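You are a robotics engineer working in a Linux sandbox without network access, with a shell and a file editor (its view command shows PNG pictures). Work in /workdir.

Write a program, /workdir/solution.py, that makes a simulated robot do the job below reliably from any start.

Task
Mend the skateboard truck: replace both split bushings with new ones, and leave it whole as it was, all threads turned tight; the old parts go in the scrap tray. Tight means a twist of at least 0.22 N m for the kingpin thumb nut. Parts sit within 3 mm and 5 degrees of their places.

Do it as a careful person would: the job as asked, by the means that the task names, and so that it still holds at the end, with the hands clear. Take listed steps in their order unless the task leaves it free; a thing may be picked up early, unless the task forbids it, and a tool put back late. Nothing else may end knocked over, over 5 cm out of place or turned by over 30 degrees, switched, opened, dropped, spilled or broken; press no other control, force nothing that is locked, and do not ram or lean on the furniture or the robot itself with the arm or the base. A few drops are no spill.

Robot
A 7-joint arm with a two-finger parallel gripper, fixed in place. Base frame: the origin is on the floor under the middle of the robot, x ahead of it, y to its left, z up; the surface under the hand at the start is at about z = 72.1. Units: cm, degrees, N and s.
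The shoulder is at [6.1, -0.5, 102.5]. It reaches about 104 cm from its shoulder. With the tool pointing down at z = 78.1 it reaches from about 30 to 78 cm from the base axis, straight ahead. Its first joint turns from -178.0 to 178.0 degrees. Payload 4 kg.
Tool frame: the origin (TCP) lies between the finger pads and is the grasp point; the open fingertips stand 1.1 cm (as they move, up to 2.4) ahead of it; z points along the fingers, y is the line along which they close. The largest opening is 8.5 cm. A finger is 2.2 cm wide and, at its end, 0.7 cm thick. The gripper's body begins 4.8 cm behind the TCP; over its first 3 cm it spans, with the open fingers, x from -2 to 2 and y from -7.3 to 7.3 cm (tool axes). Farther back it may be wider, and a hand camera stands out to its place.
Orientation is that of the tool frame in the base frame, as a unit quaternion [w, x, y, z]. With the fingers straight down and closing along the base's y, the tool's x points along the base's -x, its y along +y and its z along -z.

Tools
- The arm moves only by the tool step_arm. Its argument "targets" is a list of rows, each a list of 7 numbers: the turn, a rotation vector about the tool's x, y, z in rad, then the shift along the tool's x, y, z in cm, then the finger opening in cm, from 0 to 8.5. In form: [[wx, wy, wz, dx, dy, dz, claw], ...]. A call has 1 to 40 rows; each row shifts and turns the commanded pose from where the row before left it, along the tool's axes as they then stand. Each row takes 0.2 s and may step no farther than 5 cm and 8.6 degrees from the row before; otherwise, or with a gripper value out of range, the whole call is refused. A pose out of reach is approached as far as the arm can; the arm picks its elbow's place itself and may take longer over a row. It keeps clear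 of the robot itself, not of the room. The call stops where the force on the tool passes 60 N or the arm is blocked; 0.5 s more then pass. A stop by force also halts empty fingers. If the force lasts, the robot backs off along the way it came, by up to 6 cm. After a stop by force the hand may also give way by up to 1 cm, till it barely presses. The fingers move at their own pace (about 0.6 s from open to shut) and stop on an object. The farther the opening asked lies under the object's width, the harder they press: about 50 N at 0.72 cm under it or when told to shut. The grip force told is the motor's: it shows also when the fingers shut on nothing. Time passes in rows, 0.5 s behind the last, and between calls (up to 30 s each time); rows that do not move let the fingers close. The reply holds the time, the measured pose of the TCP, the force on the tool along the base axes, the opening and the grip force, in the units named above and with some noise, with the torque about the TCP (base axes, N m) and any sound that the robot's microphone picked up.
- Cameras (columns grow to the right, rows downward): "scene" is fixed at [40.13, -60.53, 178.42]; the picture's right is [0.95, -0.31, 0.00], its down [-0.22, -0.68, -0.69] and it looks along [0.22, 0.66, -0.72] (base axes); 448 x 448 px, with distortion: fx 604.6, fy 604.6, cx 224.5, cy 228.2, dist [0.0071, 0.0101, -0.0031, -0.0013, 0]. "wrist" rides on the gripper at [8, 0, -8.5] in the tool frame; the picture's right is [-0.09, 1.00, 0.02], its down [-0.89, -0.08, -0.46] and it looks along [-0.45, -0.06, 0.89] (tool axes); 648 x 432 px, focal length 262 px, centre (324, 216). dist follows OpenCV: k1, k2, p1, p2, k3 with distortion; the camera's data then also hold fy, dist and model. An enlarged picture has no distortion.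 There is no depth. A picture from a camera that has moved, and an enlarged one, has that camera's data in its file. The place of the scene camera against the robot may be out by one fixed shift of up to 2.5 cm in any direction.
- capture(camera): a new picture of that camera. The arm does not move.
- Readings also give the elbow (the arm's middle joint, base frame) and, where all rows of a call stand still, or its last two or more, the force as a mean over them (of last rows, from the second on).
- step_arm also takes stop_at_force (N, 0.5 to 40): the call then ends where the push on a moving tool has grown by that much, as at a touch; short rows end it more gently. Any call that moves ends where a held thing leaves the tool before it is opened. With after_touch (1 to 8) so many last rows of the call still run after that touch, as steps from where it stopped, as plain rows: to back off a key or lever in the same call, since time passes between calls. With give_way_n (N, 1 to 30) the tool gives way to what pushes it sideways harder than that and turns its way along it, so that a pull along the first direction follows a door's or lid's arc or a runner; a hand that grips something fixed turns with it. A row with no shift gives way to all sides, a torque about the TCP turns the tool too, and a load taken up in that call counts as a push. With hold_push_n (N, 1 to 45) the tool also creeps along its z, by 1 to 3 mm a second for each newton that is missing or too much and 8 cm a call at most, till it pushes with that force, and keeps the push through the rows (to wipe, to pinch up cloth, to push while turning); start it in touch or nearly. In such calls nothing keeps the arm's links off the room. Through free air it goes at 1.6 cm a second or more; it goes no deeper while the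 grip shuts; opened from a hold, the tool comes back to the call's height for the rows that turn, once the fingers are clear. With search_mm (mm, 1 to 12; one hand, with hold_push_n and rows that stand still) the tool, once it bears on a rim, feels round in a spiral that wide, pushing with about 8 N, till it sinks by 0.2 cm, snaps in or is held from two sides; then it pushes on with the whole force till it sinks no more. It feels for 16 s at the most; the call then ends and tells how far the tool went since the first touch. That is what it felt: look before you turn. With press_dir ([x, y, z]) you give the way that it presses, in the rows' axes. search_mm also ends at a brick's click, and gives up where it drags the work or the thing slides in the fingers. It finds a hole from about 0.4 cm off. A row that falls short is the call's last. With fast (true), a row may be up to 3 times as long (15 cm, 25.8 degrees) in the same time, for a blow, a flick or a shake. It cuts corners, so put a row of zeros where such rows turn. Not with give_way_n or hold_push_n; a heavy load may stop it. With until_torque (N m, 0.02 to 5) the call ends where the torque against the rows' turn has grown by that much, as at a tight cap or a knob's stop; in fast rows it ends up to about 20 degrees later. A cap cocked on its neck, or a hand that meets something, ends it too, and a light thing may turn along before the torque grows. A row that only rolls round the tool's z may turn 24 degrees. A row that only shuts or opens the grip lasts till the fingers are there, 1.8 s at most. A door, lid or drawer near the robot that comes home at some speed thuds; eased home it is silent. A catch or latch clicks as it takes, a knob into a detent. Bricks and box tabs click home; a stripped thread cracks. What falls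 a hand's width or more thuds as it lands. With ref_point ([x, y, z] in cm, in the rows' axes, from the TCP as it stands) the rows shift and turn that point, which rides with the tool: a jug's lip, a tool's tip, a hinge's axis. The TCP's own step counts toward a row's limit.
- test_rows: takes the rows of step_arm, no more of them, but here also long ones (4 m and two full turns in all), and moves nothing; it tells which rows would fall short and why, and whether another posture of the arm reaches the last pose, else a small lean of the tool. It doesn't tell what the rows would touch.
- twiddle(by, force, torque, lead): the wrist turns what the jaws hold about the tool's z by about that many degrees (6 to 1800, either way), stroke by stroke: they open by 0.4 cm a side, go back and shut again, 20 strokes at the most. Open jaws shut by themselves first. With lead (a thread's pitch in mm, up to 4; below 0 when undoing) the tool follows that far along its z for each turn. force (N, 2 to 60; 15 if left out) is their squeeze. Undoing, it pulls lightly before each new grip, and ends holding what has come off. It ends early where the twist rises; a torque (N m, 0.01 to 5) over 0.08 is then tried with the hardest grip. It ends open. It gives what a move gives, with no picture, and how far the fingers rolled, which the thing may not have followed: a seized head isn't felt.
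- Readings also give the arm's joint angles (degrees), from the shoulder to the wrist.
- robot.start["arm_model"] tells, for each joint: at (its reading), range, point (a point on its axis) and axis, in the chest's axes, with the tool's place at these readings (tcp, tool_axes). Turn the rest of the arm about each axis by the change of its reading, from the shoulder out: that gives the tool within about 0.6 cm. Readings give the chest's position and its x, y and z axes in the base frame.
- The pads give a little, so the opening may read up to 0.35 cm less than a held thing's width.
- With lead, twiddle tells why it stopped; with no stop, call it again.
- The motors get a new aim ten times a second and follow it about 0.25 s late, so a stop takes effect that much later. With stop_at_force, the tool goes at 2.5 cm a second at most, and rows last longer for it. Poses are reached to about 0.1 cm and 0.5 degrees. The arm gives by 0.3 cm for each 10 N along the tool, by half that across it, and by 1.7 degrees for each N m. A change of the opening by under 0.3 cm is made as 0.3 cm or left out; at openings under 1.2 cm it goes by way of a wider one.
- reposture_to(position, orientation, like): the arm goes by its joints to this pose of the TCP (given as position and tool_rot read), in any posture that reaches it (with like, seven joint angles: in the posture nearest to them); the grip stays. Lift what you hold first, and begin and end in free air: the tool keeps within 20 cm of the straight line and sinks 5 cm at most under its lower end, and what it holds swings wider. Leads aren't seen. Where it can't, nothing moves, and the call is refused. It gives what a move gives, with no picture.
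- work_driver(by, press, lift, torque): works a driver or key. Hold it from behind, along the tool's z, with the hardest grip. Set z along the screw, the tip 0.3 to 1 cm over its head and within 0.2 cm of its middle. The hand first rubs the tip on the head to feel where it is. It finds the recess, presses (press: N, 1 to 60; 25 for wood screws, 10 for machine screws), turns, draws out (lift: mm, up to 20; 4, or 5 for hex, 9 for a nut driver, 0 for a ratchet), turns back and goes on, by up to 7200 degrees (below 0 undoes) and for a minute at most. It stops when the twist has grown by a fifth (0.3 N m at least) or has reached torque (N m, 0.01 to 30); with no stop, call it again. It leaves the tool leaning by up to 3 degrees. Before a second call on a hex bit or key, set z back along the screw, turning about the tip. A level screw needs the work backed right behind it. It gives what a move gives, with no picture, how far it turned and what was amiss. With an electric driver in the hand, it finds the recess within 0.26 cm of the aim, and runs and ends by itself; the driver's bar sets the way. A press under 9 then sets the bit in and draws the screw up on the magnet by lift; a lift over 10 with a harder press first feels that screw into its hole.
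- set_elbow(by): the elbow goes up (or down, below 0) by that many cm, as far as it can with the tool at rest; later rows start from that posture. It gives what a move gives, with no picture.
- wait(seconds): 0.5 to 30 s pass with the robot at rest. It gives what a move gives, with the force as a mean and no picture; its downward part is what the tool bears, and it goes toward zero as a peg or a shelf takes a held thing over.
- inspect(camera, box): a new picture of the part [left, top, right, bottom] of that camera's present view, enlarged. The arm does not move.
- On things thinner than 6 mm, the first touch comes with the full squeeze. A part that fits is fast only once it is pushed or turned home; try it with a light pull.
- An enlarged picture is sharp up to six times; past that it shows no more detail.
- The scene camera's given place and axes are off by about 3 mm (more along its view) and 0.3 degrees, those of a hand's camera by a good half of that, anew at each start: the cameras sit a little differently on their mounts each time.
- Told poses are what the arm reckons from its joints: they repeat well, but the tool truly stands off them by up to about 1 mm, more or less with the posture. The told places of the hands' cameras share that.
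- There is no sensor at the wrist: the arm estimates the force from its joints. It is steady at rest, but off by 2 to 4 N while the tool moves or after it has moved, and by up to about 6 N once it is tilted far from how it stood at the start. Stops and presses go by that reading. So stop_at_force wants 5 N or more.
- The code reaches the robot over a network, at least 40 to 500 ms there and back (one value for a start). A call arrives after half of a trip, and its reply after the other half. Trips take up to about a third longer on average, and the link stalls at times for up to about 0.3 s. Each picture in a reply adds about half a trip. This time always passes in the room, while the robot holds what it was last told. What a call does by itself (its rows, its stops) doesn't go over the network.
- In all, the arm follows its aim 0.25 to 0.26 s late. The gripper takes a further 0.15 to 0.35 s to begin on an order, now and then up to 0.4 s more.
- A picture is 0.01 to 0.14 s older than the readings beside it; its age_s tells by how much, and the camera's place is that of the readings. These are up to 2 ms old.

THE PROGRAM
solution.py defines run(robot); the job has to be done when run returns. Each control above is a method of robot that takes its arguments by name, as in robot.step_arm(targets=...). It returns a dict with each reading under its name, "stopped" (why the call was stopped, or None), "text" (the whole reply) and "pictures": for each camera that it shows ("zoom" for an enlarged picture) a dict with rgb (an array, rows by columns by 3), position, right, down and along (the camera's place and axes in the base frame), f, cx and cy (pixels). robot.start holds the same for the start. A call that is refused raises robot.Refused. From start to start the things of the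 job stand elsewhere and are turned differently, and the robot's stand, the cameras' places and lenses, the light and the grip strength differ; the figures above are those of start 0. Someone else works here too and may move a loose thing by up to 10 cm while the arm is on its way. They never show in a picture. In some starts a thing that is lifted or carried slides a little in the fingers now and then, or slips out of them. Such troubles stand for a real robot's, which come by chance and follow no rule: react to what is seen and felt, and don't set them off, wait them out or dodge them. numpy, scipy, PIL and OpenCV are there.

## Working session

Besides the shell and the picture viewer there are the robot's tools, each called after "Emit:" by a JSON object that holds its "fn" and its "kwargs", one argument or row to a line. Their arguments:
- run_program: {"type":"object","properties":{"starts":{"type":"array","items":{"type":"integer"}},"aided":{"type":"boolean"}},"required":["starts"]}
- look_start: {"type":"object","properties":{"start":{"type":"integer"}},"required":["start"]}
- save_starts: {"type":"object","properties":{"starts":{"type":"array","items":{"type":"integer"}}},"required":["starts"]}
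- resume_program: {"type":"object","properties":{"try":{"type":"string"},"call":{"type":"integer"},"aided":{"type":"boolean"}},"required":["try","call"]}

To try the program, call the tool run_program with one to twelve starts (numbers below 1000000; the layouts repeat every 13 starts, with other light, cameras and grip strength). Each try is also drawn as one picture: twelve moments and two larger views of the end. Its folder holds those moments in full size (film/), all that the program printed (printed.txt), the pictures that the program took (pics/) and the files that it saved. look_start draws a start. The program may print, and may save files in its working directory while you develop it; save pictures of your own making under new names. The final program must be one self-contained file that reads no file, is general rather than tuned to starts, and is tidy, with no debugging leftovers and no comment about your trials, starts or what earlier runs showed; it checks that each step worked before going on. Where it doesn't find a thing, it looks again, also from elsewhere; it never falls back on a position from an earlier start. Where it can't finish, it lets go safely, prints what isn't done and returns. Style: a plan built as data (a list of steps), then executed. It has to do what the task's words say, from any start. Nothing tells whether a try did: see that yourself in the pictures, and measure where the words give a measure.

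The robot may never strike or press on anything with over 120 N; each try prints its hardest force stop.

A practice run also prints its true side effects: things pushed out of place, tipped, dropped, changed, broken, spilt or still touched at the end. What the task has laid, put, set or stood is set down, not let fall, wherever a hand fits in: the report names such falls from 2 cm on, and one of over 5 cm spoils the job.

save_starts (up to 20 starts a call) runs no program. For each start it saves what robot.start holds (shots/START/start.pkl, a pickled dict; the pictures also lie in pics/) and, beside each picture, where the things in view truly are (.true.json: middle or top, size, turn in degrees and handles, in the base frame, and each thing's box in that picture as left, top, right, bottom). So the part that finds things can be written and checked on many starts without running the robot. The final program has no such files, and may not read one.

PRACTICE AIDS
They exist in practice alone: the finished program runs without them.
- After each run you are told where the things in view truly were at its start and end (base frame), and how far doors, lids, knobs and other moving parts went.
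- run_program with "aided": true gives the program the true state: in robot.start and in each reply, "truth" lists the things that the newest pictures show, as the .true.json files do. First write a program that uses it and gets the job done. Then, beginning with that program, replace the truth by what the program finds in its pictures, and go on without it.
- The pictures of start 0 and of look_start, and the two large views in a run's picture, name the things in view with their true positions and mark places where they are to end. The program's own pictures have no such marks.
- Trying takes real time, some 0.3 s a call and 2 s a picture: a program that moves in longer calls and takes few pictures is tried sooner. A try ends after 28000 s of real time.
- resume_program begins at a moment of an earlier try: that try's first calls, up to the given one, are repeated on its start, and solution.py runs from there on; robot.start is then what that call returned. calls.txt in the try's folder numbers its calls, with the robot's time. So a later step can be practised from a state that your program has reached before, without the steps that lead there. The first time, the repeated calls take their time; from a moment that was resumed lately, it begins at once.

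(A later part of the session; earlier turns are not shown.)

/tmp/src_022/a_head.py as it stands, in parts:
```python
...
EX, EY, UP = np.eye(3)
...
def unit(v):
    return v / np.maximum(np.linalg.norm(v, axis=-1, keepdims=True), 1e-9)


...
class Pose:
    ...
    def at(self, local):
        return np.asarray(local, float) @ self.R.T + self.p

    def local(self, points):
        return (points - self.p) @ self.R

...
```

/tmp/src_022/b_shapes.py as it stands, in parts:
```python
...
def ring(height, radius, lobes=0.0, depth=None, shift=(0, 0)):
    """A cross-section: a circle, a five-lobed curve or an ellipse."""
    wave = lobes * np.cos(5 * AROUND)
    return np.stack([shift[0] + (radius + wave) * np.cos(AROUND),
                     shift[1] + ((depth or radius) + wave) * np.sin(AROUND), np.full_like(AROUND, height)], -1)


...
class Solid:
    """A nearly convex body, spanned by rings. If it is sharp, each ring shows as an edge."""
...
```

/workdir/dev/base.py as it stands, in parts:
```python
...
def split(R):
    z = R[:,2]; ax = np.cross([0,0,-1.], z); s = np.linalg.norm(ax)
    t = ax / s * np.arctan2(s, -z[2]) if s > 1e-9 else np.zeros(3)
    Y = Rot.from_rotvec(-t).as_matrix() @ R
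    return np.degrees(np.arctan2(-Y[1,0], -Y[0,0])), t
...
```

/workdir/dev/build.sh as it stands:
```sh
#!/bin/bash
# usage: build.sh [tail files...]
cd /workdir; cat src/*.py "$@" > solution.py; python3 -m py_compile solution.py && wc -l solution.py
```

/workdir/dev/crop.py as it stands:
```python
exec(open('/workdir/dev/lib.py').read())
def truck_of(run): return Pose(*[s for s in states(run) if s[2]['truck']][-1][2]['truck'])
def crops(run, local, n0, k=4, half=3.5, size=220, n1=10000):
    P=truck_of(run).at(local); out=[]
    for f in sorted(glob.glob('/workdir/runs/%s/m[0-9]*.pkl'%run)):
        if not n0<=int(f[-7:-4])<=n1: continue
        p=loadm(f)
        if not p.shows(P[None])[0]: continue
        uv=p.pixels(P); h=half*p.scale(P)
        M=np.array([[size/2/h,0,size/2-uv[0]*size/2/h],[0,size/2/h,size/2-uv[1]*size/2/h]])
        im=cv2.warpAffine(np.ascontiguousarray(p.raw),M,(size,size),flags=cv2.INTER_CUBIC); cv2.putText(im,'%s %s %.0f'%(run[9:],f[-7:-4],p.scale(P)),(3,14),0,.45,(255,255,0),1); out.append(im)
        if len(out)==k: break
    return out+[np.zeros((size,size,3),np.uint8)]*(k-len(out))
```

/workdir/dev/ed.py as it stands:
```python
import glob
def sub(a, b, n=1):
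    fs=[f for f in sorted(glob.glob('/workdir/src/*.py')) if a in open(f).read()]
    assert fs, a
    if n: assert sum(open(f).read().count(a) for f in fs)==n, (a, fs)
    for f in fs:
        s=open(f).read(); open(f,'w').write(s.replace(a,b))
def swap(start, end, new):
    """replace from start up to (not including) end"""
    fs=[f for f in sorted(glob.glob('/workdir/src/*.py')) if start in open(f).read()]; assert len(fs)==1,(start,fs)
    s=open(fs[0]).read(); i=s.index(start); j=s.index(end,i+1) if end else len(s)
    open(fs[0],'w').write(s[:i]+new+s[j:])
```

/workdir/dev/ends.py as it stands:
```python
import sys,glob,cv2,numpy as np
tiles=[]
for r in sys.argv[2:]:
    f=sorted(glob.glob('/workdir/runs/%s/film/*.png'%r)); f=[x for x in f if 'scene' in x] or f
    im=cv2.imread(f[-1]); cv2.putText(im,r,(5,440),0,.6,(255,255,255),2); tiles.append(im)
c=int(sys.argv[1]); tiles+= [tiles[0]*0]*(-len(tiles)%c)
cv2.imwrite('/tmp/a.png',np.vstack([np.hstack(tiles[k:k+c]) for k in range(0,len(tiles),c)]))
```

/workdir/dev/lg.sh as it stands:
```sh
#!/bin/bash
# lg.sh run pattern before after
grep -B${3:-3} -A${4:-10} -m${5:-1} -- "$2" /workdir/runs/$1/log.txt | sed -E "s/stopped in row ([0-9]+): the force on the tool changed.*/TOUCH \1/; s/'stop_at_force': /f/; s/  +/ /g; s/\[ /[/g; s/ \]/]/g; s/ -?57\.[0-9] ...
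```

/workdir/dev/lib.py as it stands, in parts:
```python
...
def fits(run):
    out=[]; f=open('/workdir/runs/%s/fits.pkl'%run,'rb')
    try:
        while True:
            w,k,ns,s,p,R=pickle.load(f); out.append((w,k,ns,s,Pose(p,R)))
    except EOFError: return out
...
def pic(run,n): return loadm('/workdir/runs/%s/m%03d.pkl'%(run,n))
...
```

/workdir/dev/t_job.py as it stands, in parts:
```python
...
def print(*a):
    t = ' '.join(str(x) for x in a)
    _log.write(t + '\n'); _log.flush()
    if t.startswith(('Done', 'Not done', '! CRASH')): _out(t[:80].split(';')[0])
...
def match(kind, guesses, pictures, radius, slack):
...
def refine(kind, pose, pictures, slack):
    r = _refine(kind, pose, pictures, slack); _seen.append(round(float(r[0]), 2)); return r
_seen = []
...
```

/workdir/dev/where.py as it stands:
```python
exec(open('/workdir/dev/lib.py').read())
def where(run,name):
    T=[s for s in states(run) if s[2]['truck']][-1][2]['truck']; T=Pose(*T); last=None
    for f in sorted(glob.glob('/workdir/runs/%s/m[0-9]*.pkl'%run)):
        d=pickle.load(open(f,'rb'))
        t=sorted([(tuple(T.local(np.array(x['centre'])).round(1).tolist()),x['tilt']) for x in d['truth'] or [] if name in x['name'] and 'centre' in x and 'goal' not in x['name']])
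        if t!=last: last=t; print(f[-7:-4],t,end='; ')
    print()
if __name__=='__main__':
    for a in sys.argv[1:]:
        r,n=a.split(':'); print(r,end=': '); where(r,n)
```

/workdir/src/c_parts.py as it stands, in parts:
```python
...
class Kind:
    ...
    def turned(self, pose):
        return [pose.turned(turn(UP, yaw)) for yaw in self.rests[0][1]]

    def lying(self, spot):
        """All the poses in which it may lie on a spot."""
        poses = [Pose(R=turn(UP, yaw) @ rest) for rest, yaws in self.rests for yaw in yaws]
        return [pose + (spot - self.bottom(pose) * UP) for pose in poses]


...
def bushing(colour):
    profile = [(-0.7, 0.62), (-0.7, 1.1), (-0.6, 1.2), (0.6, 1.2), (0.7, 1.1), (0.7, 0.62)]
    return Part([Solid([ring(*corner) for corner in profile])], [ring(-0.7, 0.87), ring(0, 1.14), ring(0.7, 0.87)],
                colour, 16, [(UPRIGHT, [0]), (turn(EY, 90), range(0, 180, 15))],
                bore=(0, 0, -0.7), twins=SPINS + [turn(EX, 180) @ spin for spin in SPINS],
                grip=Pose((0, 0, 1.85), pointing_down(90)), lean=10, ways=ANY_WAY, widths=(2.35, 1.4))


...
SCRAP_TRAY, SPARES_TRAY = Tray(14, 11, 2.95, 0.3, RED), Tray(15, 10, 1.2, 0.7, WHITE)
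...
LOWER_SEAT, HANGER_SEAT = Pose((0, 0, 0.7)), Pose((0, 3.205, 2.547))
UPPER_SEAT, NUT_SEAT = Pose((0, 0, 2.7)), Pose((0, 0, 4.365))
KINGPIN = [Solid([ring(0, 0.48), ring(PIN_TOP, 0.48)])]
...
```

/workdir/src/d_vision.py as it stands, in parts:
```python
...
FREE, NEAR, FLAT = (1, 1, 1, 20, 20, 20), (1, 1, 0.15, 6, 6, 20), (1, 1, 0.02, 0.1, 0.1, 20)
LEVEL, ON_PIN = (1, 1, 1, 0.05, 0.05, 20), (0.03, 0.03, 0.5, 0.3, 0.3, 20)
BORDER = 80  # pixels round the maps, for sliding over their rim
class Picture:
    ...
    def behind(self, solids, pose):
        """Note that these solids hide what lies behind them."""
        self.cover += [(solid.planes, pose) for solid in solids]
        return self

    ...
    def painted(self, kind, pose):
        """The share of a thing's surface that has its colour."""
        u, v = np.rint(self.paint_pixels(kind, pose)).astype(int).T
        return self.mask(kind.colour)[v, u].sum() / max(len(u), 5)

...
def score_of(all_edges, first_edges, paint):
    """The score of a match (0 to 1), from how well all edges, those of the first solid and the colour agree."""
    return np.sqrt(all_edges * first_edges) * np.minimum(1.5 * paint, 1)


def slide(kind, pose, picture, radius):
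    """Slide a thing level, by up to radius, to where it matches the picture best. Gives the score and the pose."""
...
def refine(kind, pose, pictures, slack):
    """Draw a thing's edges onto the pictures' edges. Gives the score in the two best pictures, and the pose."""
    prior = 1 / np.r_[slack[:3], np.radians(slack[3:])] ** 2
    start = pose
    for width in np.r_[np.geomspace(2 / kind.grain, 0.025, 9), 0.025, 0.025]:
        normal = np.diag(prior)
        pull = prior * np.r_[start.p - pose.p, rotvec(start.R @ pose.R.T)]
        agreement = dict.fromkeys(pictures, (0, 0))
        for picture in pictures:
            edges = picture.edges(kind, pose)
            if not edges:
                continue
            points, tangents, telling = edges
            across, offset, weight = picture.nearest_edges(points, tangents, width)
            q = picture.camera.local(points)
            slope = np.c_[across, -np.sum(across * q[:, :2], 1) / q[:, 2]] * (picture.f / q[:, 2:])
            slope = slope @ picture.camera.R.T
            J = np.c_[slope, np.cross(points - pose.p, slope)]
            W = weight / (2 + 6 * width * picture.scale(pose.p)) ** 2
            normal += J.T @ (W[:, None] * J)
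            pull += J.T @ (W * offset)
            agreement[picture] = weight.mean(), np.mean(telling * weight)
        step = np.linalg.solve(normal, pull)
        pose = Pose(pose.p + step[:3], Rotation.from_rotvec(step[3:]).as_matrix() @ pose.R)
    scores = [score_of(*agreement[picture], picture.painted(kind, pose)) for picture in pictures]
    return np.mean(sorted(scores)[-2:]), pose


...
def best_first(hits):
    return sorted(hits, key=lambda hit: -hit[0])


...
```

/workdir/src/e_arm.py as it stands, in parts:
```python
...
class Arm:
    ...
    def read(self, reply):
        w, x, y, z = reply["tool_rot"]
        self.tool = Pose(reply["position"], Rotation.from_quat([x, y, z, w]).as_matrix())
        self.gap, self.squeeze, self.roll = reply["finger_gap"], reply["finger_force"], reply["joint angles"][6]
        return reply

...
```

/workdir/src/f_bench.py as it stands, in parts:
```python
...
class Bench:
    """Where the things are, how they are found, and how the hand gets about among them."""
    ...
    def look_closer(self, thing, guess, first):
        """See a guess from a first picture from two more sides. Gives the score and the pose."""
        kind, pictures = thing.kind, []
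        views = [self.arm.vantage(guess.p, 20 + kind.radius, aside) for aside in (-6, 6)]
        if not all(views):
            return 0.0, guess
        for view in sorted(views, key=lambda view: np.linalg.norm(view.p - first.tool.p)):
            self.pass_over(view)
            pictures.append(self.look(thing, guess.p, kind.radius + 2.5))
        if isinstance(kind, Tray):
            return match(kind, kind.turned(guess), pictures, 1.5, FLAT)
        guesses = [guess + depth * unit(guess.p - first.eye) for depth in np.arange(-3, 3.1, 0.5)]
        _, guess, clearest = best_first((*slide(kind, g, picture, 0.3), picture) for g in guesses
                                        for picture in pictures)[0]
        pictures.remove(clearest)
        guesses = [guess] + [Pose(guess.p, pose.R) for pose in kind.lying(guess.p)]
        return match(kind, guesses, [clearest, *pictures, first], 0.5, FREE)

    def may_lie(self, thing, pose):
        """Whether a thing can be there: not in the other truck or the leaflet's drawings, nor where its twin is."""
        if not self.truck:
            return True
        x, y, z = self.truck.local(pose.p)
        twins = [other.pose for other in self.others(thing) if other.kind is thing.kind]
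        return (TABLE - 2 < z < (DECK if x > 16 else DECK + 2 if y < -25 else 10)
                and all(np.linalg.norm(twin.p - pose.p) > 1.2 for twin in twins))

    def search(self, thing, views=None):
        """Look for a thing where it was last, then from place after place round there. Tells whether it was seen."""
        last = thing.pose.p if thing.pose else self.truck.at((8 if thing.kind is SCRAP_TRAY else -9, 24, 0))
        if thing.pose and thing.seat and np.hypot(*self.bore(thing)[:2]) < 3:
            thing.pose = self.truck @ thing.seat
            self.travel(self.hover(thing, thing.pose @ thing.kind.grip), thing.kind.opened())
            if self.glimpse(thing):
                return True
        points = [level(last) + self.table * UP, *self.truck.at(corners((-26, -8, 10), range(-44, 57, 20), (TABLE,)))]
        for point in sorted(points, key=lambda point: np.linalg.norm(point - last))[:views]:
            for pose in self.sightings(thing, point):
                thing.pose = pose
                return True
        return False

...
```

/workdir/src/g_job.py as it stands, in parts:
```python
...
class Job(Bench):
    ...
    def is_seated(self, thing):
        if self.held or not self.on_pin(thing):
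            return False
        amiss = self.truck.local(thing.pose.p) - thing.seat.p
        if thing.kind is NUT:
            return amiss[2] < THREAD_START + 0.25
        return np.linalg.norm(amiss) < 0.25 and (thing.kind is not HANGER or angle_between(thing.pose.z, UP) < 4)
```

View /tmp/a.png

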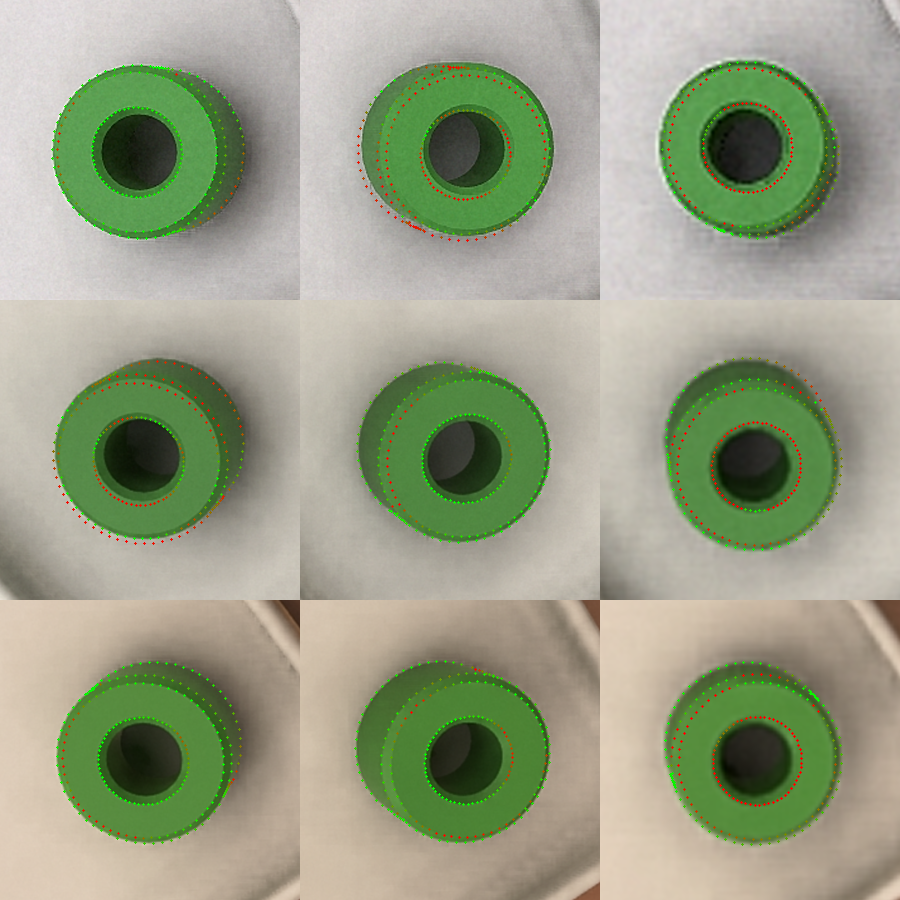

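```bash
cd /workdir && python3 - <<'E'
exec(open('/workdir/dev/ed.py').read())
sub('''    profile = [(-0.7, 0.62), (-0.7, 1.1), (-0.6, 1.2), (0.6, 1.2), (0.7, 1.1), (0.7, 0.62)]
''','''    half = [(0.6, 1.2), (0.7, 1.1), (0.7, 0.62), (0.6, 0.52)]
    profile = [(-height, radius) for height, radius in half[::-1]] + half
''')
sub('''Gives the score in the two best pictures, and the pose."""''','''Gives the score and the pose."""''')
sub('''    scores = [score_of(*agreement[picture], picture.painted(kind, pose)) for picture in pictures]
    return np.mean(sorted(scores)[-2:]), pose''','''    return np.mean([score_of(*agreement[picture], picture.painted(kind, pose)) for picture in pictures]), pose''')
swap('''        if isinstance(kind, Tray):
            return match(kind, kind.turned(guess), pictures''','    def may_lie(','''        if isinstance(kind, Tray):
            _, pose = match(kind, kind.turned(guess), pictures, 1.5, FLAT)
        else:
            guesses = [guess + depth * unit(guess.p - first.eye) for depth in np.arange(-3, 3.1, 0.5)]
            _, guess, clearest = best_first((*slide(kind, pose, picture, 0.3), picture)
                                            for pose in guesses for picture in pictures)[0]
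            pictures.sort(key=lambda picture: picture is not clearest)
            guesses = [guess] + [Pose(guess.p, pose.R) for pose in kind.lying(guess.p)]
            _, pose = match(kind, guesses, [*pictures, first], 0.5, FREE)
        return np.mean(sorted(refine(kind, pose, [picture], SLIGHT)[0] for picture in (*pictures, first))[1:]), pose

''')
sub('''Gives the score and the pose."""
        kind, pictures''','''Gives the two best views' score, and the pose."""
        kind, pictures''')
sub('''LEVEL, ON_PIN = (1, 1, 1, 0.05, 0.05, 20), (0.03, 0.03, 0.5, 0.3, 0.3, 20)''','''LEVEL, ON_PIN, SLIGHT = (1, 1, 1, 0.05, 0.05, 20), (0.03, 0.03, 0.5, 0.3, 0.3, 20), (0.05, 0.05, 0.05, 1, 1, 1)''')
sub('''        last = thing.pose.p if thing.pose else self.truck.at((8 if thing.kind is SCRAP_TRAY else -9, 24, 0))
''','''        beyond_the_nose = self.truck @ Pose((8 if thing.kind is SCRAP_TRAY else -9, 24, 0))
        last = (thing.pose or self.things["spares tray"].pose or beyond_the_nose).p
''')
s=open('/workdir/dev/t_job.py').read()
s+='''_closer = Bench.look_closer
def look_closer(self, thing, guess, first):
    r = _closer(self, thing, guess, first); print('  C %.2f' % r[0], _seen[-3:]); return r
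Bench.look_closer = look_closer
'''
open('/workdir/dev/t_job.py','w').write(s)
E
dev/build.sh dev/t_log.py dev/t_job.py dev/t_drop.py; cat > /tmp/e.py <<'E'
exec(open('/workdir/dev/crop.py').read())
from multiprocessing import Pool
def one(run):
    K=truck_of(run); out=[]
    for w,k,ns,s,P in fits(run):
        if 'BUSH' not in k or s<.5: continue
        kind=globals()[k]; p=pic(run,ns[-1]).behind(KINGPIN,K)
        on=np.hypot(*K.local(P.p)[:2])<.5 and w=='glimpse'
        s2,P2=match(kind,[P+[.05,.05,.05]],[p],.14 if on else .5,ON_PIN if on else NEAR)
        out.append((k[:3]+w+('pin' if on else ''),s,s2,np.linalg.norm(P2.p-P.p),(P2.p-P.p)[2]))
    return out
R=sum(Pool(6).map(one,[r.split('/')[-1] for r in glob.glob('/workdir/runs/02[14]_*')]),[])
for key in sorted({r[0] for r in R}):
    a=np.array([r[1:] for r in R if r[0]==key]); print(key,len(a),'mean',a.mean(0),'min',a.min(0)[:2],'maxd',a[:,2].max().round(2))
E
python3 /tmp/e.py
```

```text
1388 solution.py
NEWglimpse 28 mean [0.823 0.854 0.035 0.027] min [0.725 0.785] maxd 0.07
NEWglimpsepin 20 mean [0.843 0.827 0.093 0.081] min [0.789 0.765] maxd 0.15
NEWlook_closer 18 mean [0.694 0.563 0.047 0.037] min [0.58  0.506] maxd 0.07
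NEWsee_grip 48 mean [0.838 0.861 0.032 0.023] min [0.769 0.785] maxd 0.06
NEWsightings 23 mean [0.753 0.854 0.032 0.023] min [0.512 0.803] maxd 0.08
OLDglimpse 44 mean [0.793 0.836 0.047 0.045] min [0.717 0.778] maxd 0.07
OLDglimpsepin 30 mean [0.765 0.743 0.104 0.091] min [0.702 0.682] maxd 0.16
OLDsee_grip 29 mean [0.727 0.78  0.03  0.021] min [0.672 0.732] maxd 0.11
```

```bash
cd /workdir && cat > /tmp/e.py <<'E'
exec(open('/workdir/dev/crop.py').read())
from multiprocessing import Pool
import copy
def variant(kind,half):
    k=copy.copy(kind); k.solids=[Solid([ring(*c) for c in [(-h,r) for h,r in half[::-1]]+half])]; return k
V={'old':[(0.6,1.2),(0.7,1.1),(0.7,0.62)],'new':[(0.6,1.2),(0.7,1.1),(0.7,0.62),(0.6,0.52)],'n2':[(0.6,1.2),(0.7,1.1),(0.7,0.63),(0.6,0.53)]}
def one(run):
    K=truck_of(run); out=[]
    for w,k,ns,s,P in fits(run):
        if 'BUSH' not in k or s<.5: continue
        if not(np.hypot(*K.local(P.p)[:2])<.5 and w=='glimpse'): continue
        p=pic(run,ns[-1]).behind(KINGPIN,K); seat=LOWER_SEAT if K.local(P.p)[2]<1.7 else UPPER_SEAT
        for v in V:
            kind=variant(globals()[k],V[v])
            s2,P2=match(kind,[K@seat+r*UP for r in np.arange(0,2.5,.15)],[p],.14,ON_PIN)
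            out.append((k[:3]+('L' if seat is LOWER_SEAT else 'U')+v,s2,*(K.local(P2.p)-seat.p),np.linalg.norm(K.local(P2.p)-seat.p)))
    return out
R=sum(Pool(6).map(one,[r.split('/')[-1] for r in glob.glob('/workdir/runs/02[124]_*')]),[])
for key in sorted({r[0] for r in R}):
    a=np.array([r[1:] for r in R if r[0]==key]); print(key,len(a),'mean',a.mean(0),'min',a.min(0)[0].round(2),'max',a[:,3:].max(0).round(2))
E
python3 /tmp/e.py
```

```text
NEWLn2 16 mean [ 0.827  0.017 -0.017  0.05   0.072] min 0.77 max [0.1  0.12]
NEWLnew 16 mean [ 0.841  0.016 -0.018  0.044  0.069] min 0.78 max [0.09 0.12]
NEWLold 16 mean [ 0.835  0.017 -0.024  0.058  0.083] min 0.79 max [0.18 0.19]
NEWUn2 12 mean [ 0.82   0.018 -0.     0.044  0.083] min 0.77 max [0.12 0.16]
NEWUnew 12 mean [ 0.829  0.015 -0.02   0.069  0.097] min 0.77 max [0.17 0.21]
NEWUold 12 mean [ 0.847  0.017 -0.014  0.061  0.093] min 0.8 max [0.17 0.21]
OLDLn2 22 mean [ 0.778 -0.008 -0.025  0.091  0.102] min 0.74 max [0.15 0.16]
OLDLnew 22 mean [ 0.79  -0.007 -0.035  0.103  0.116] min 0.75 max [0.2  0.24]
OLDLold 22 mean [ 0.784 -0.007 -0.034  0.103  0.116] min 0.75 max [0.21 0.24]
OLDUn2 28 mean [ 0.738 -0.01  -0.02   0.073  0.085] min 0.68 max [0.2  0.21]
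OLDUnew 28 mean [ 0.746 -0.01  -0.031  0.085  0.1  ] min 0.69 max [0.19 0.2 ]
OLDUold 28 mean [ 0.752 -0.01  -0.03   0.084  0.097] min 0.7 max [0.22 0.23]
```

```bash
cd /workdir && python3 - <<'E'
exec(open('/workdir/dev/ed.py').read())
sub('(0.7, 0.62), (0.6, 0.52)]','(0.7, 0.63), (0.6, 0.53)]')
sub('np.linalg.norm(amiss) < 0.25','np.linalg.norm(amiss) < 0.3')
E
dev/build.sh dev/t_log.py dev/t_job.py dev/t_drop.py; for r in runs/021_* runs/022_start{0,14}; do grep "M glimpse NUT" $r/log.txt | tail -1 | sed -E 's/.*truck (\[[^]]*\]).*/\1/' | tr '\n' ' '; done
```

```text
1388 solution.py
[0.02 0.   4.34] [-0.05  0.    4.36] [ 0.02 -0.    4.38] [-0.02 -0.    4.38] [-0.01  0.    4.38] [-0.02  0.    4.38] [-0.01  0.07  4.36] [0.02 0.   4.38] [-0.    0.07  4.35] [ 0.04 -0.07  4.46] [-0.02  0.    4.4 ] [-0.01  0.07  4.35] 
```

Emit:
{"fn": "run_program", "kwargs": {
  "starts": [4,8,15,16,18,19,20,22,23,25],
  "aided": true
}}

```text
start 4: the program ran to its end; ended at 774 s after 325 calls; force stops 0; side effects: none; picture: runs/025_start4/film.png
truly, at the start (base frame, cm): barrel bushing middle [69.2, -6.9, 73.1], turned 162.0 degrees; wheeled truck hanger middle [61.0, -30.7, 82.6], turned -134.0 degrees; barrel bushing middle [68.0, -11.7, 73.1], turned -3.0 degrees; kingpin thumb nut middle [59.5, -32.3, 84.9], turned 117.0 degrees; split bushing middle [59.5, -32.3, 83.0], turned -134.0 degrees; scrap tray inside top [80.9, -20.9, 72.4], turned -114.0 degrees
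truly, at the end (base frame, cm): 
Not done: fit the new lower bushing

start 8: the program ran to its end; ended at 984 s after 381 calls; force stops 0; side effects: split upper was dropped, not set down; picture: runs/025_start8/film.png
truly, at the start (base frame, cm): barrel bushing middle [61.9, 40.0, 73.9], turned -86.0 degrees; wheeled truck hanger middle [65.7, 7.9, 83.4], turned -92.0 degrees; barrel bushing middle [58.8, 34.4, 73.9], turned -119.0 degrees; kingpin thumb nut middle [65.6, 5.7, 85.4], turned 38.0 degrees; split bushing middle [65.6, 5.7, 83.7], turned -92.0 degrees; scrap tray inside top [72.7, 30.9, 73.2], turned -93.0 degrees
truly, at the end (base frame, cm): 
Not done: fit the new upper bushing

start 15: the program ran to its end; ended at 1995 s after 629 calls; force stops 0; side effects: none; picture: runs/025_start15/film.png
truly, at the start (base frame, cm): barrel bushing middle [54.7, 20.1, 72.6], turned -16.0 degrees; wheeled truck hanger middle [71.5, -0.4, 82.1], turned -92.0 degrees; barrel bushing middle [60.3, 12.1, 72.6], turned 99.0 degrees; kingpin thumb nut middle [71.4, -2.6, 84.1], turned -92.0 degrees; split bushing middle [71.4, -2.6, 80.4], turned -92.0 degrees; split bushing middle [71.4, -2.6, 82.4], turned -92.0 degrees; scrap tray inside top [77.9, 25.5, 71.9], turned -101.0 degrees
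truly, at the end (base frame, cm): barrel bushing middle [71.5, -2.6, 80.4], turned -118.0 degrees; wheeled truck hanger middle [58.4, -4.6, 75.4], turned 178.0 degrees; barrel bushing middle [56.6, 14.7, 72.6], turned 105.0 degrees; kingpin thumb nut middle [50.4, -24.7, 72.4], turned -93.0 degrees; split bushing middle [76.8, 25.5, 73.0], turned -71.0 degrees; split bushing middle [80.2, 26.3, 73.0], turned -70.0 degrees; scrap tray inside top [78.1, 25.5, 71.9], turned -101.0 degrees; spares tray middle [53.1, 19.8, 72.1], turned -41.0 degrees; truck leaflet middle [96.9, 3.9, 84.7], turned -92.0 degrees; scrap tray middle [78.1, 25.5, 73.0], turned -101.0 degrees
Not done: fit the hanger

start 16: the program ran to its end; ended at 436 s after 149 calls; force stops 0; side effects: truck nut is still touched; picture: runs/025_start16/film.png
truly, at the start (base frame, cm): barrel bushing middle [59.5, 25.8, 73.2], turned -173.0 degrees; wheeled truck hanger middle [69.3, 1.1, 82.7], turned -92.0 degrees; barrel bushing middle [55.0, 21.2, 73.2], turned -12.0 degrees; kingpin thumb nut middle [69.2, -1.1, 84.9], turned 168.0 degrees; split bushing middle [69.2, -1.1, 81.1], turned -92.0 degrees; split bushing middle [69.2, -1.1, 83.1], turned -92.0 degrees; scrap tray inside top [82.8, 25.9, 72.5], turned -89.0 degrees
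truly, at the end (base frame, cm): barrel bushing middle [59.5, 25.8, 73.2], turned -173.0 degrees; wheeled truck hanger middle [69.3, 1.1, 82.7], turned -92.0 degrees; barrel bushing middle [55.0, 21.2, 73.2], turned -12.0 degrees; kingpin thumb nut middle [60.6, -0.7, 99.2], turned -90.0 degrees; split bushing middle [69.2, -1.1, 81.1], turned -92.0 degrees; split bushing middle [69.2, -1.1, 83.1], turned -92.0 degrees; scrap tray inside top [82.8, 25.9, 72.5], turned -89.0 degrees; spares tray middle [59.0, 24.0, 72.7], turned -137.0 degrees; truck leaflet middle [91.8, -6.5, 85.4], turned -93.0 degrees
Not done: undo the thumb nut and lay it aside

start 18: the program ran to its end; ended at 754 s after 279 calls; force stops 0; side effects: split lower was dropped, not set down; picture: runs/025_start18/film.png
truly, at the start (base frame, cm): barrel bushing middle [55.1, 20.7, 73.2], turned -35.0 degrees; wheeled truck hanger middle [66.6, -2.3, 82.7], turned -97.0 degrees; barrel bushing middle [53.4, 12.0, 73.2], turned -82.0 degrees; kingpin thumb nut middle [66.4, -4.4, 84.7], turned -97.0 degrees; split bushing middle [66.4, -4.4, 81.0], turned -97.0 degrees; split bushing middle [66.4, -4.4, 83.0], turned -97.0 degrees; scrap tray inside top [75.4, 21.2, 72.5], turned -90.0 degrees
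truly, at the end (base frame, cm): 
Not done: scrap the lower split bushing

start 19: the program ran to its end; ended at 2433 s after 1213 calls; force stops 0; side effects: none; picture: runs/025_start19/film.png
truly, at the start (base frame, cm): barrel bushing middle [30.9, 56.8, 72.2], turned -59.0 degrees; wheeled truck hanger middle [50.2, 50.7, 81.7], turned -46.0 degrees; barrel bushing middle [35.4, 54.2, 72.2], turned 65.0 degrees; kingpin thumb nut middle [51.7, 49.1, 83.7], turned -46.0 degrees; split bushing middle [51.7, 49.1, 82.0], turned -46.0 degrees; scrap tray inside top [39.7, 74.1, 71.5], turned -40.0 degrees; spares tray middle [33.6, 57.7, 71.7], turned -44.0 degrees
truly, at the end (base frame, cm): barrel bushing middle [31.0, 56.9, 72.2], turned -60.0 degrees; wheeled truck hanger middle [19.6, 38.0, 73.5], turned -146.0 degrees; barrel bushing middle [35.5, 54.3, 72.2], turned 65.0 degrees; kingpin thumb nut middle [49.4, 29.6, 72.0], turned 69.0 degrees; split bushing middle [51.7, 49.1, 80.0], turned -46.0 degrees; split bushing middle [55.0, 72.6, 72.4], turned -62.0 degrees; scrap tray inside top [39.6, 74.1, 71.5], turned -40.0 degrees; spares tray middle [33.8, 57.8, 71.7], turned -45.0 degrees; scrap tray middle [39.6, 74.1, 72.6], turned -40.0 degrees
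Not done: scrap the upper split bushing if it fell short

start 20: the program ran to its end; ended at 937 s after 404 calls; force stops 0; side effects: none; picture: runs/025_start20/film.png
truly, at the start (base frame, cm): barrel bushing middle [51.6, 25.1, 72.6], turned -38.0 degrees; wheeled truck hanger middle [64.0, -5.3, 82.1], turned -89.0 degrees; barrel bushing middle [53.1, 18.1, 72.6], turned 126.0 degrees; kingpin thumb nut middle [64.1, -7.5, 84.3], turned 51.0 degrees; split bushing middle [64.1, -7.5, 82.5], turned -89.0 degrees; scrap tray inside top [71.2, 16.5, 71.9], turned -94.0 degrees
truly, at the end (base frame, cm): barrel bushing middle [51.6, 25.1, 72.6], turned -38.0 degrees; wheeled truck hanger middle [64.0, -5.3, 82.1], turned -89.0 degrees; barrel bushing middle [53.1, 18.1, 72.6], turned 126.0 degrees; kingpin thumb nut middle [48.6, -27.4, 73.1], turned 162.0 degrees; split bushing middle [64.1, -7.5, 82.5], turned -89.0 degrees; scrap tray inside top [71.2, 16.5, 71.9], turned -94.0 degrees; truck leaflet middle [89.6, -9.0, 84.8], turned -93.0 degrees; scrap tray middle [71.2, 16.5, 73.0], turned -94.0 degrees; spares tray middle [53.6, 23.1, 72.1], turned -72.0 degrees
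Not done: undo the thumb nut and lay it aside

start 22: the program ran to its end; ended at 1817 s after 557 calls; force stops 0; side effects: none; picture: runs/025_start22/film.png
truly, at the start (base frame, cm): barrel bushing middle [57.1, 43.9, 72.3], turned 72.0 degrees; wheeled truck hanger middle [71.8, 21.3, 81.8], turned -85.0 degrees; barrel bushing middle [59.1, 37.2, 72.3], turned 126.0 degrees; kingpin thumb nut middle [72.0, 19.2, 83.9], turned -85.0 degrees; split bushing middle [72.0, 19.2, 80.2], turned -85.0 degrees; split bushing middle [72.0, 19.2, 82.2], turned -85.0 degrees; scrap tray inside top [76.8, 51.0, 71.6], turned -99.0 degrees
truly, at the end (base frame, cm): barrel bushing middle [72.0, 19.2, 80.2], turned 24.0 degrees; wheeled truck hanger middle [56.0, 22.1, 73.7], turned -178.0 degrees; barrel bushing middle [59.4, 37.5, 72.3], turned 129.0 degrees; kingpin thumb nut middle [53.8, -5.7, 72.2], turned 95.0 degrees; split bushing middle [77.2, 49.5, 72.3], turned -58.0 degrees; split bushing middle [78.7, 52.6, 72.8], turned 127.0 degrees; scrap tray inside top [77.0, 51.3, 71.6], turned -98.0 degrees; spares tray middle [59.4, 41.6, 71.8], turned -42.0 degrees
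Not done: fit the hanger

start 23: the program ran to its end; ended at 2730 s after 708 calls; force stops 0; side effects: split lower was dropped, not set down; picture: runs/025_start23/film.png
truly, at the start (base frame, cm): barrel bushing middle [58.1, 33.8, 74.0], turned -15.0 degrees; wheeled truck hanger middle [71.9, 10.9, 83.5], turned -84.0 degrees; barrel bushing middle [54.4, 26.2, 74.0], turned -9.0 degrees; kingpin thumb nut middle [72.2, 8.7, 85.7], turned 100.0 degrees; split bushing middle [72.2, 8.7, 83.8], turned -84.0 degrees; scrap tray inside top [77.1, 34.0, 73.3], turned -68.0 degrees
truly, at the end (base frame, cm): barrel bushing middle [72.2, 8.7, 81.8], turned -84.0 degrees; wheeled truck hanger middle [51.7, 3.5, 76.1], turned 6.0 degrees; barrel bushing middle [50.9, 32.9, 74.0], turned 7.0 degrees; kingpin thumb nut middle [54.7, -16.3, 73.8], turned 100.0 degrees; split bushing middle [78.9, 40.3, 74.0], turned -74.0 degrees; split bushing middle [77.8, 34.7, 74.0], turned 13.0 degrees; scrap tray inside top [77.1, 34.1, 73.3], turned -68.0 degrees; spares tray middle [55.1, 35.6, 73.5], turned -122.0 degrees; truck leaflet middle [96.7, 6.0, 86.1], turned -85.0 degrees; scrap tray middle [77.1, 34.1, 74.4], turned -68.0 degrees
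Not done: fit the hanger

start 25: the program ran to its end; ended at 1685 s after 527 calls; force stops 0; side effects: none; picture: runs/025_start25/film.png
truly, at the start (base frame, cm): barrel bushing middle [26.3, 57.1, 72.8], turned 117.0 degrees; wheeled truck hanger middle [50.1, 50.9, 82.3], turned -50.0 degrees; barrel bushing middle [31.9, 53.3, 72.8], turned 86.0 degrees; kingpin thumb nut middle [51.6, 49.3, 84.3], turned -50.0 degrees; split bushing middle [51.6, 49.3, 82.6], turned -50.0 degrees; scrap tray inside top [41.3, 74.3, 72.1], turned -53.0 degrees
truly, at the end (base frame, cm): barrel bushing middle [51.6, 49.2, 82.6], turned 8.0 degrees; wheeled truck hanger middle [50.1, 51.0, 82.3], turned -50.0 degrees; kingpin thumb nut middle [51.6, 49.3, 84.3], turned 173.0 degrees; split bushing middle [41.4, 72.6, 72.8], turned 65.0 degrees; split bushing middle [42.3, 76.2, 72.8], turned 173.0 degrees; scrap tray inside top [41.4, 74.5, 72.1], turned -53.0 degrees; spares tray middle [29.9, 56.8, 72.3], turned -39.0 degrees
Done: both bushings are replaced, the nut is tight and the old ones lie in the s
```

```bash
cd /workdir && cat > dev/sb.sh <<'E'
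#!/bin/bash
# sb.sh NNN : drops and setbacks of each run
for r in /workdir/runs/$1*; do echo "== ${r##*/}"; awk '/^   \.[0-9]+/{n=substr($1,2)} /^! DROP/{sub(/! DROP /,"");gsub(/  +/," ");gsub(/the |split |bushing |and lay it aside |off to scrap tray /,"");printf "\n D%s %s:", n, $0; last=""} /^Setback/&&!/forced/{sub(/^[^)]*\): /,""); t=substr($0,1,46); if(t!=last) printf " [%s %s]", n, t; else printf "+"; last=t} /^(Done|Not done|! CRASH)/{print " =>", substr($0,1,40)}' $r/log.txt | grep -v '^$'; done
E
chmod +x dev/sb.sh; dev/sb.sh 025; python3 dev/where.py 025_start4:barrel 025_start8:barrel 025_start18:split 025_start19:split 025_start20:thumb 025_start15:hanger 025_start22:hanger 025_start23:hanger | awk '{print substr($0,1,12), substr($0, length($0)-170)}'
```

```text
== 025_start15
 D84 take upper off to scrap tray 0.20 [2.01 7.74 5.65]:
 D179 lift off hanger 0.41 [-8.3 2.49 6.56]:
 D268 scrap lower 0.13 [0.76 4.96 6.14]:
 D317 fit new lower 0.25 [-15.21 17.46 -4.02]: [627 it is nowhere to be seen] => Not done: fit the hanger; fit the new up
== 025_start16
 D62 undo thumb nut 0.26 [ -9.03 -10.2 0.19]: [71 it did not come to stand where it should]+++++++++++ => Not done: undo the thumb nut and lay it 
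== 025_start18
 D66 undo thumb nut 0.36 [ -9.28 -10.62 0.07]:
 D99 take upper off to scrap tray 0.78 [ 5.3 23.63 -0.44]:
 D135 scrap lower 0.02 [0.66 2.9 7.16]: [161 the hand cannot get at it]++++++++++ => Not done: scrap the lower split bushing;
== 025_start19
 D62 undo thumb nut 0.49 [-11.57 -13.37 0.04]:
 D169 take upper off to scrap tray 0.40 [ 5.06 13.2 -0.08]:
 D198 lift off hanger 0.37 [-8.61 4.1 5.41]: [585 the hand cannot get at it] [1210 it is nowhere to be seen] => Not done: scrap the upper split bushing 
== 025_start20
 D62 undo thumb nut 0.98 [-15.25 -17.58 -2.01]: [394 it is nowhere to be seen] => Not done: undo the thumb nut and lay it 
== 025_start22
 D79 take upper off to scrap tray 0.45 [ 4.86 16.66 -0.36]:
 D102 lift off hanger 0.66 [-14.16 0.13 3.16]:
 D137 scrap lower 0.47 [ 3.91 16.84 -0.42]: [148 the hand cannot get at it]
 D183 fit new lower 0.60 [-4.06 8.53 1.12]: [239 it does not lie still]++++++++ => Not done: fit the hanger; fit the new up
== 025_start23
 D80 take upper off to scrap tray 0.93 [ 8.93 25.61 -1.89]:
 D99 lift off hanger 0.24 [-5.06 2.99 8.7 ]:
 D198 scrap lower 0.06 [0.64 2.91 7.14]:
 D383 fit hanger 0.91 [-18.98 -3.01 -3. ]: [393 something was in the hand's way]++ [486 it does not lie still]+++++ => Not done: fit the hanger; fit the new up
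== 025_start25
 D62 undo thumb nut 0.75 [-16.87 -19.48 -1.39]:
 D96 take upper off to scrap tray 0.26 [3.2 8.56 4.86]:
 D248 lift off hanger 0.00 [-1.44 3.17 8.41]:
 D308 fit new lower 0.91 [0.03 0.07 7.2 ]:
 D350 fit hanger 0.40 [-8.76 2.25 5.41]:
 D473 set thumb nut on thread 0.01 [-19.99 -23.04 -1.39]: => Done: both bushings are replaced, the nu
== 025_start4
 D62 undo thumb nut 0.08 [-2.61 -3.18 7.26]: [68 the hand cannot get at it]
 D126 take upper off to scrap tray 0.07 [0.95 2.92 7.18]:
 D156 lift off hanger 0.53 [-11.77 1.2 3.64]: [201 the hand cannot get at it]+++++++++++ => Not done: fit the new lower bushing; fit
== 025_start8
 D62 undo thumb nut 0.90 [-19.9 -23.16 -5.23]:
 D79 take upper off to scrap tray 0.16 [1.4 5.85 5.66]:
 D149 fit new lower 0.12 [-3.8 28.47 -3.99]:
 D208 fit hanger 0.54 [-5.81 2.89 8.78]:
 D257 fit new upper 0.07 [-4.1 26.95 -4.23]: [268 the hand cannot get at it]++++++++++ => Not done: fit the new upper bushing; set
025_start4:  025_start4: 004 [((-10.8, 25.0, -7.2), 0), ((-8.3, 20.7, -7.2), 0)]; 117 []; 
025_start8:   194 [((-4.7, 30.7, -6.7), 29), ((0.1, 0.1, 7.2), 0)]; 199 [((-4.7, 30.7, -6.7), 29), ((0.0, 0.1, 0.7), 0)]; 256 [((-4.7, 30.6, -5.6), 29), ((0.0, 0.1, 0.7), 0)]; 261 []; 
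025_start18: 6), 0)]; 098 [((0.0, 0.1, 0.6), 0), ((0.1, 0.1, 6.0), 0)]; 103 [((0.0, 0.1, 0.6), 0), ((5.3, 22.6, -7.2), 0)]; 134 [((0.0, 0.1, 5.8), 0), ((5.3, 22.6, -7.2), 0)]; 139 []; 
025_start19: .1, -0.0, 0.7), 0), ((18.6, 14.7, -6.9), 128)]; 858 [((18.6, 14.7, -6.9), 128)]; 872 [((-0.1, -0.0, 0.7), 0), ((18.6, 14.7, -6.9), 128)]; 875 [((18.6, 14.7, -6.9), 128)]; 
025_start20: 025_start20: 004 [((0.0, 0.0, 4.5), 0)]; 052 [((0.0, 0.0, 4.8), 0)]; 056 [((0.0, 0.0, 5.1), 0)]; 061 [((0.0, 0.0, 6.3), 0)]; 066 [((-15.7, -19.7, -6.7), 90)]; 
025_start15:  375 [((-19.6, -3.1, -3.1), 118)]; 381 [((-19.8, -3.3, -6.0), 137)]; 389 [((-19.7, -3.3, -5.0), 137)]; 391 [((-19.5, -2.9, -2.4), 102)]; 397 [((-13.0, -2.6, -4.4), 101)]; 
025_start22: 137)]; 483 [((-17.0, 3.9, -2.4), 84)]; 489 [((-14.1, 4.8, -5.9), 137)]; 542 [((-14.1, 4.8, -4.9), 137)]; 544 [((-17.4, 4.0, -2.4), 101)]; 550 [((-15.7, 4.4, -5.8), 146)]; 
025_start23:  417 [((-18.4, -3.0, -5.7), 145)]; 423 [((-18.9, -2.4, -5.8), 146)]; 434 [((-18.9, -2.3, -4.8), 146)]; 436 [((-18.4, -3.1, -2.9), 118)]; 442 [((-20.9, -3.0, -5.0), 169)]; 
```

```bash
cd /workdir && W=175 dev/lg.sh 025_start16 "^! DROP" 1 18; echo; grep -E "^  L NUT|^  C|look_closer NUT" runs/025_start20/log.txt | sed -n '6,20p' | sed -E 's/array//g; s/  +/ /g' | cut -c1-170; echo; W=175 dev/lg.sh 025_start4 "^STEP fit the new lower" 0 14
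```

```text
 .62 r17 t299 [59.95 -10.97 82.13] J7 66 [0.2 -0.] F [0.5, 1.2, 2.0] gap 4.76 0.0 
! DROP undo the thumb nut and lay it aside 0.26 [-9.03 -10.2 0.19]
 .63 r2 t301 [59.98 -10.97 82.11] J7 66 [0.1 -0.1] F [0.7, 0.2, 1.5] gap 3.0 43.3 
Setback (undo the thumb nut and lay it aside): forced
 .64 r7{f20} t303 [59.98 -10.99 83.18] J7 66 [0.1 -0.1] F [-1.8, 1.1, -1.3] gap 3.0 44.2 
 M see_grip NUT [65] 0.08 [60.13 -10.56 81.65] yaw -154.3 z [-0.7 -0.1] | hand [-0.11 0.44 1.53] yaw -88.8 z [0.5 0.5] | err [-0.57 -0.76 1.45] y-30.0 t0
 M see_grip NUT [65] 0.19 [60.83 -9.48 81.42] yaw 166.6 z [-18. -31.2 44.6] | hand [-0.02 0.24 2.46] yaw -90.1 z [-0.1 36. -44.5] | err [0.13 0.32 1.22] y-30.0 t0
 .66 r23 t310 [48.6 -23.59 78.43] J7 -38 [-0.2 0.] F [-1.7, -1.2, -0.3] gap 3.0 43.2 
 .67 r5{f12} t312 [48.58 -23.41 76.67] J7 -37 [0.2 -0.2] F [-0.7, -0.7, 2.2] gap 3.0 43.9 
 M see_grip NUT [68] 0.08 [48.45 -23.84 75.14] yaw 54.5 z [-0.6 0.7] | hand [0.13 0.41 1.54] yaw -89.1 z [-0.3 0.5] | err [-0.05 1.16 1.44] y179.0 t1
 M see_grip NUT [68] 0.20 [48.56 -24.93 74.66] yaw 30.0 z [1. 36.1 44.5] | hand [-0.03 -0.09 2.52] yaw -89.4 z [-0.2 35.9 -44.6] | err [0.06 0.07 0.96] y179.0 t1
 .69 r3 t314 [48.49 -23.45 76.37] J7 -37 [-0.2 0.2] F [0.6, 1.1, 2.3] gap 3.0 42.9 
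 .70 r2{f12} t316 [48.64 -23.55 76.11] J7 -37 [0. 0.] F [-2.2, 0.1, 4.3] gap 3.0 43.4 
 .71 r17{f7} t317 [48.65 -23.58 76.1] J7 -37 [0. 0.] F [-2.8, -0.7, 0.6] gap 3.0 43.2 TOUCH 3
Setback (undo the thumb nut and lay it aside): it did not come to stand where it should
 .72 r7{f20} t319 [48.57 -23.55 77.06] J7 -37 [0. 0.] F [0.4, -0.2, 0.7] gap 3.0 43.1 
 M see_grip NUT [73] 0.07 [48.45 -23.97 75.52] yaw 53.9 z [0.1 0.8] | hand [0.11 0.4 1.55] yaw -91.5 z [0.1 0.8] | err [-0.05 1.03 1.42] y179.0 t0
 M see_grip NUT [73] 0.20 [48.56 -24.9 74.81] yaw 0.0 z [1.9 23.2 52.3] | hand [-0.09 0.32 2.6] yaw -88.8 z [0.9 23.3 -52.3] | err [0.06 0.1 0.71] y179.0 t0
 .74 r3 t322 [48.57 -23.48 76.73] J7 -38 [0. 0.] F [1.0, -1.0, 0.4] gap 3.0 43.0 
 M see_grip NUT [75] 0.07 [48.66 -23.93 75.22] yaw 37.2 z [0.7 0.2] | hand [-0.12 0.44 1.51] yaw -90.3 z [0.7 0.3] | err [0.16 1.07 1.52] y178.0 t0

 L NUT 66 [0.41, 0.4, 0.24, 0.22, 0.19] [([ -5.2, -15.5, -0.9]), ([-15.5, -19.6, -6.9])] 2.3s
 M look_closer NUT [68, 70, 66] 0.15 [ 59.75 -22.63 76.25] yaw -79.1 z [-2.1 56.8 7.1] | truck [ -4.48 -15.06 -3.51] yaw -79.7 z [-1.5 56.8 7.1] | err [11.15 4.77 3.15] y
 C 0.20 [0.15, 0.06, 0.26]
 M look_closer NUT [72, 74, 66] 0.28 [ 48.68 -27.36 73.18] yaw -24.2 z [-17.5 -54.5 -0.6] | truck [-15.6 -19.67 -6.58] yaw -24.9 z [-18.1 -54.4 -0.6] | err [0.08 0.04 0.0
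 C 0.32 [0.42, 0.22, 0.2]
 L NUT 76 [0.25, 0.23, 0.21, 0.2, 0.19] [] 3.1s
 L NUT 77 [] [] 1.0s
 L NUT 78 [0.45, 0.41, 0.3, 0.29, 0.27] [([ -5.7, -18.7, -1. ]), ([ -0.4, -22.6, -6.7])] 3.1s
 M look_closer NUT [80, 82, 78] 0.20 [ 58.91 -26.04 77.37] yaw -94.2 z [-0.7 55.1 15.6] | truck [ -5.35 -18.46 -2.39] yaw -94.8 z [-0.1 55.1 15.6] | err [10.31 1.36 4.27]
 C 0.28 [0.46, 0.04, 0.1]
 M look_closer NUT [84, 86, 78] 0.21 [ 64.26 -30.59 72.26] yaw 119.2 z [-0.5 57.1 -4.6] | truck [ -0.06 -23.07 -7.51] yaw 118.6 z [ 0.1 57.1 -4.6] | err [15.66 -3.19 -0.8
 C 0.24 [0.15, 0.0, 0.32]
 L NUT 88 [0.37, 0.32, 0.31, 0.3, 0.28] [] 11.3s
 L NUT 89 [0.44, 0.32, 0.25, 0.17] [([ -2.4, -39.1, -6.5])] 7.1s
 M look_closer NUT [93, 91, 89] 0.11 [ 62.21 -46.13 73.34] yaw 151.4 z [-57.2 -0. -4. ] | truck [ -2.27 -38.59 -6.43] yaw 150.8 z [-57.2 0.6 -4. ] | err [ 13.61 -18.73 0.

STEP fit the new lower bushing call 202
Setback (fit the new lower bushing): the hand cannot get at it
 .203 r8{f20} t607 [78.11 -20.27 80.42] J7 -1 [5.9 -1.7] F [0.9, 0.0, -1.0] gap 3.55 0.0 
 .204 r12 t610 [64.71 -10.56 90.55] J7 -5 [23.8 -3.3] F [-0.3, 0.4, -2.3] gap 8.51 0.1 
 L NEW_BUSHING 205 [0.55, 0.41, 0.29, 0.25] [array([-10.7, 21.7, -7.4])] 3.8s
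 .206 r7 t614 [63.63 -16.06 83.33] J7 1 [24.2 -3.6] F [0.9, -0.8, -0.7] gap 8.51 0.0 
 .208 r8 t616 [65.18 -4.28 83.41] J7 -12 [24. -3.4] F [-0.4, -1.3, -2.1] gap 8.51 0.0 
 M look_closer NEW_BUSHING [209, 207, 205] 0.61 [67.02 -9.29 73.26] yaw -0.0 z [-0. 0.1] | truck [-10.66 21.74 -7.07] yaw 44.2 z [-0.1 0.] | err [-0.98 2.41 0.16] y-3.0 t0
 C 0.83 [0.82, 0.85, 0.55]
 .210 r5 t619 [66.74 -7.98 86.25] J7 -5 [24. -2.5] F [0.5, 0.1, -2.1] gap 8.51 0.1 
 M glimpse NEW_BUSHING [211] 0.88 [69.19 -6.87 73.2] yaw -0.1 z [0.3 -0.5] | truck [-10.8 24.98 -7.14] yaw 44.2 z [0.5 -0.2] | err [-0.01 0.03 0.1] y162.0 t0
 .212 r4 t621 [67.95 -11.03 85.21] J7 -4 [23.9 -3.3] F [-0.1, -0.2, -1.9] gap 8.51 0.1 
 M glimpse SPARES_TRAY [213] 0.78 [70.5 -9.98 72.09] yaw 82.2 z [-0. -0.] | truck [-7.69 23.67 -8.24] yaw 126.5 z [0. -0.] 
Setback (fit the new lower bushing): the hand cannot get at it
 .214 r8{f20} t624 [66.73 -10.87 87.94] J7 -3 [23.9 -3.3] F [0.3, 0.2, -1.6] gap 8.51 0.1 
```

```bash
cd /workdir && python3 dev/ends.py 3 025_start4 025_start8 025_start18 025_start15 025_start22 025_start19; python3 -c "
import cv2; a=cv2.imread('/tmp/a.png'); cv2.imwrite('/tmp/a.png',cv2.resize(a,None,fx=.9,fy=.9))"; for s in 8 18; do grep -m1 -B9 "cannot get" runs/025_start$s/log.txt | grep "M look_c" | cut -d'|' -f2; done
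```

```text
 truck [-2.93 28.06 -7.45] yaw 1.5 z [-0.8 -0.5 57.3] 
 truck [  4.9  -17.38  -4.46] yaw -5.9 z [-57.2   3.3  -0.9] 
 truck [15.41  4.81 -7.56] yaw 6.6 z [-1.  -0.8 57.3] 
```

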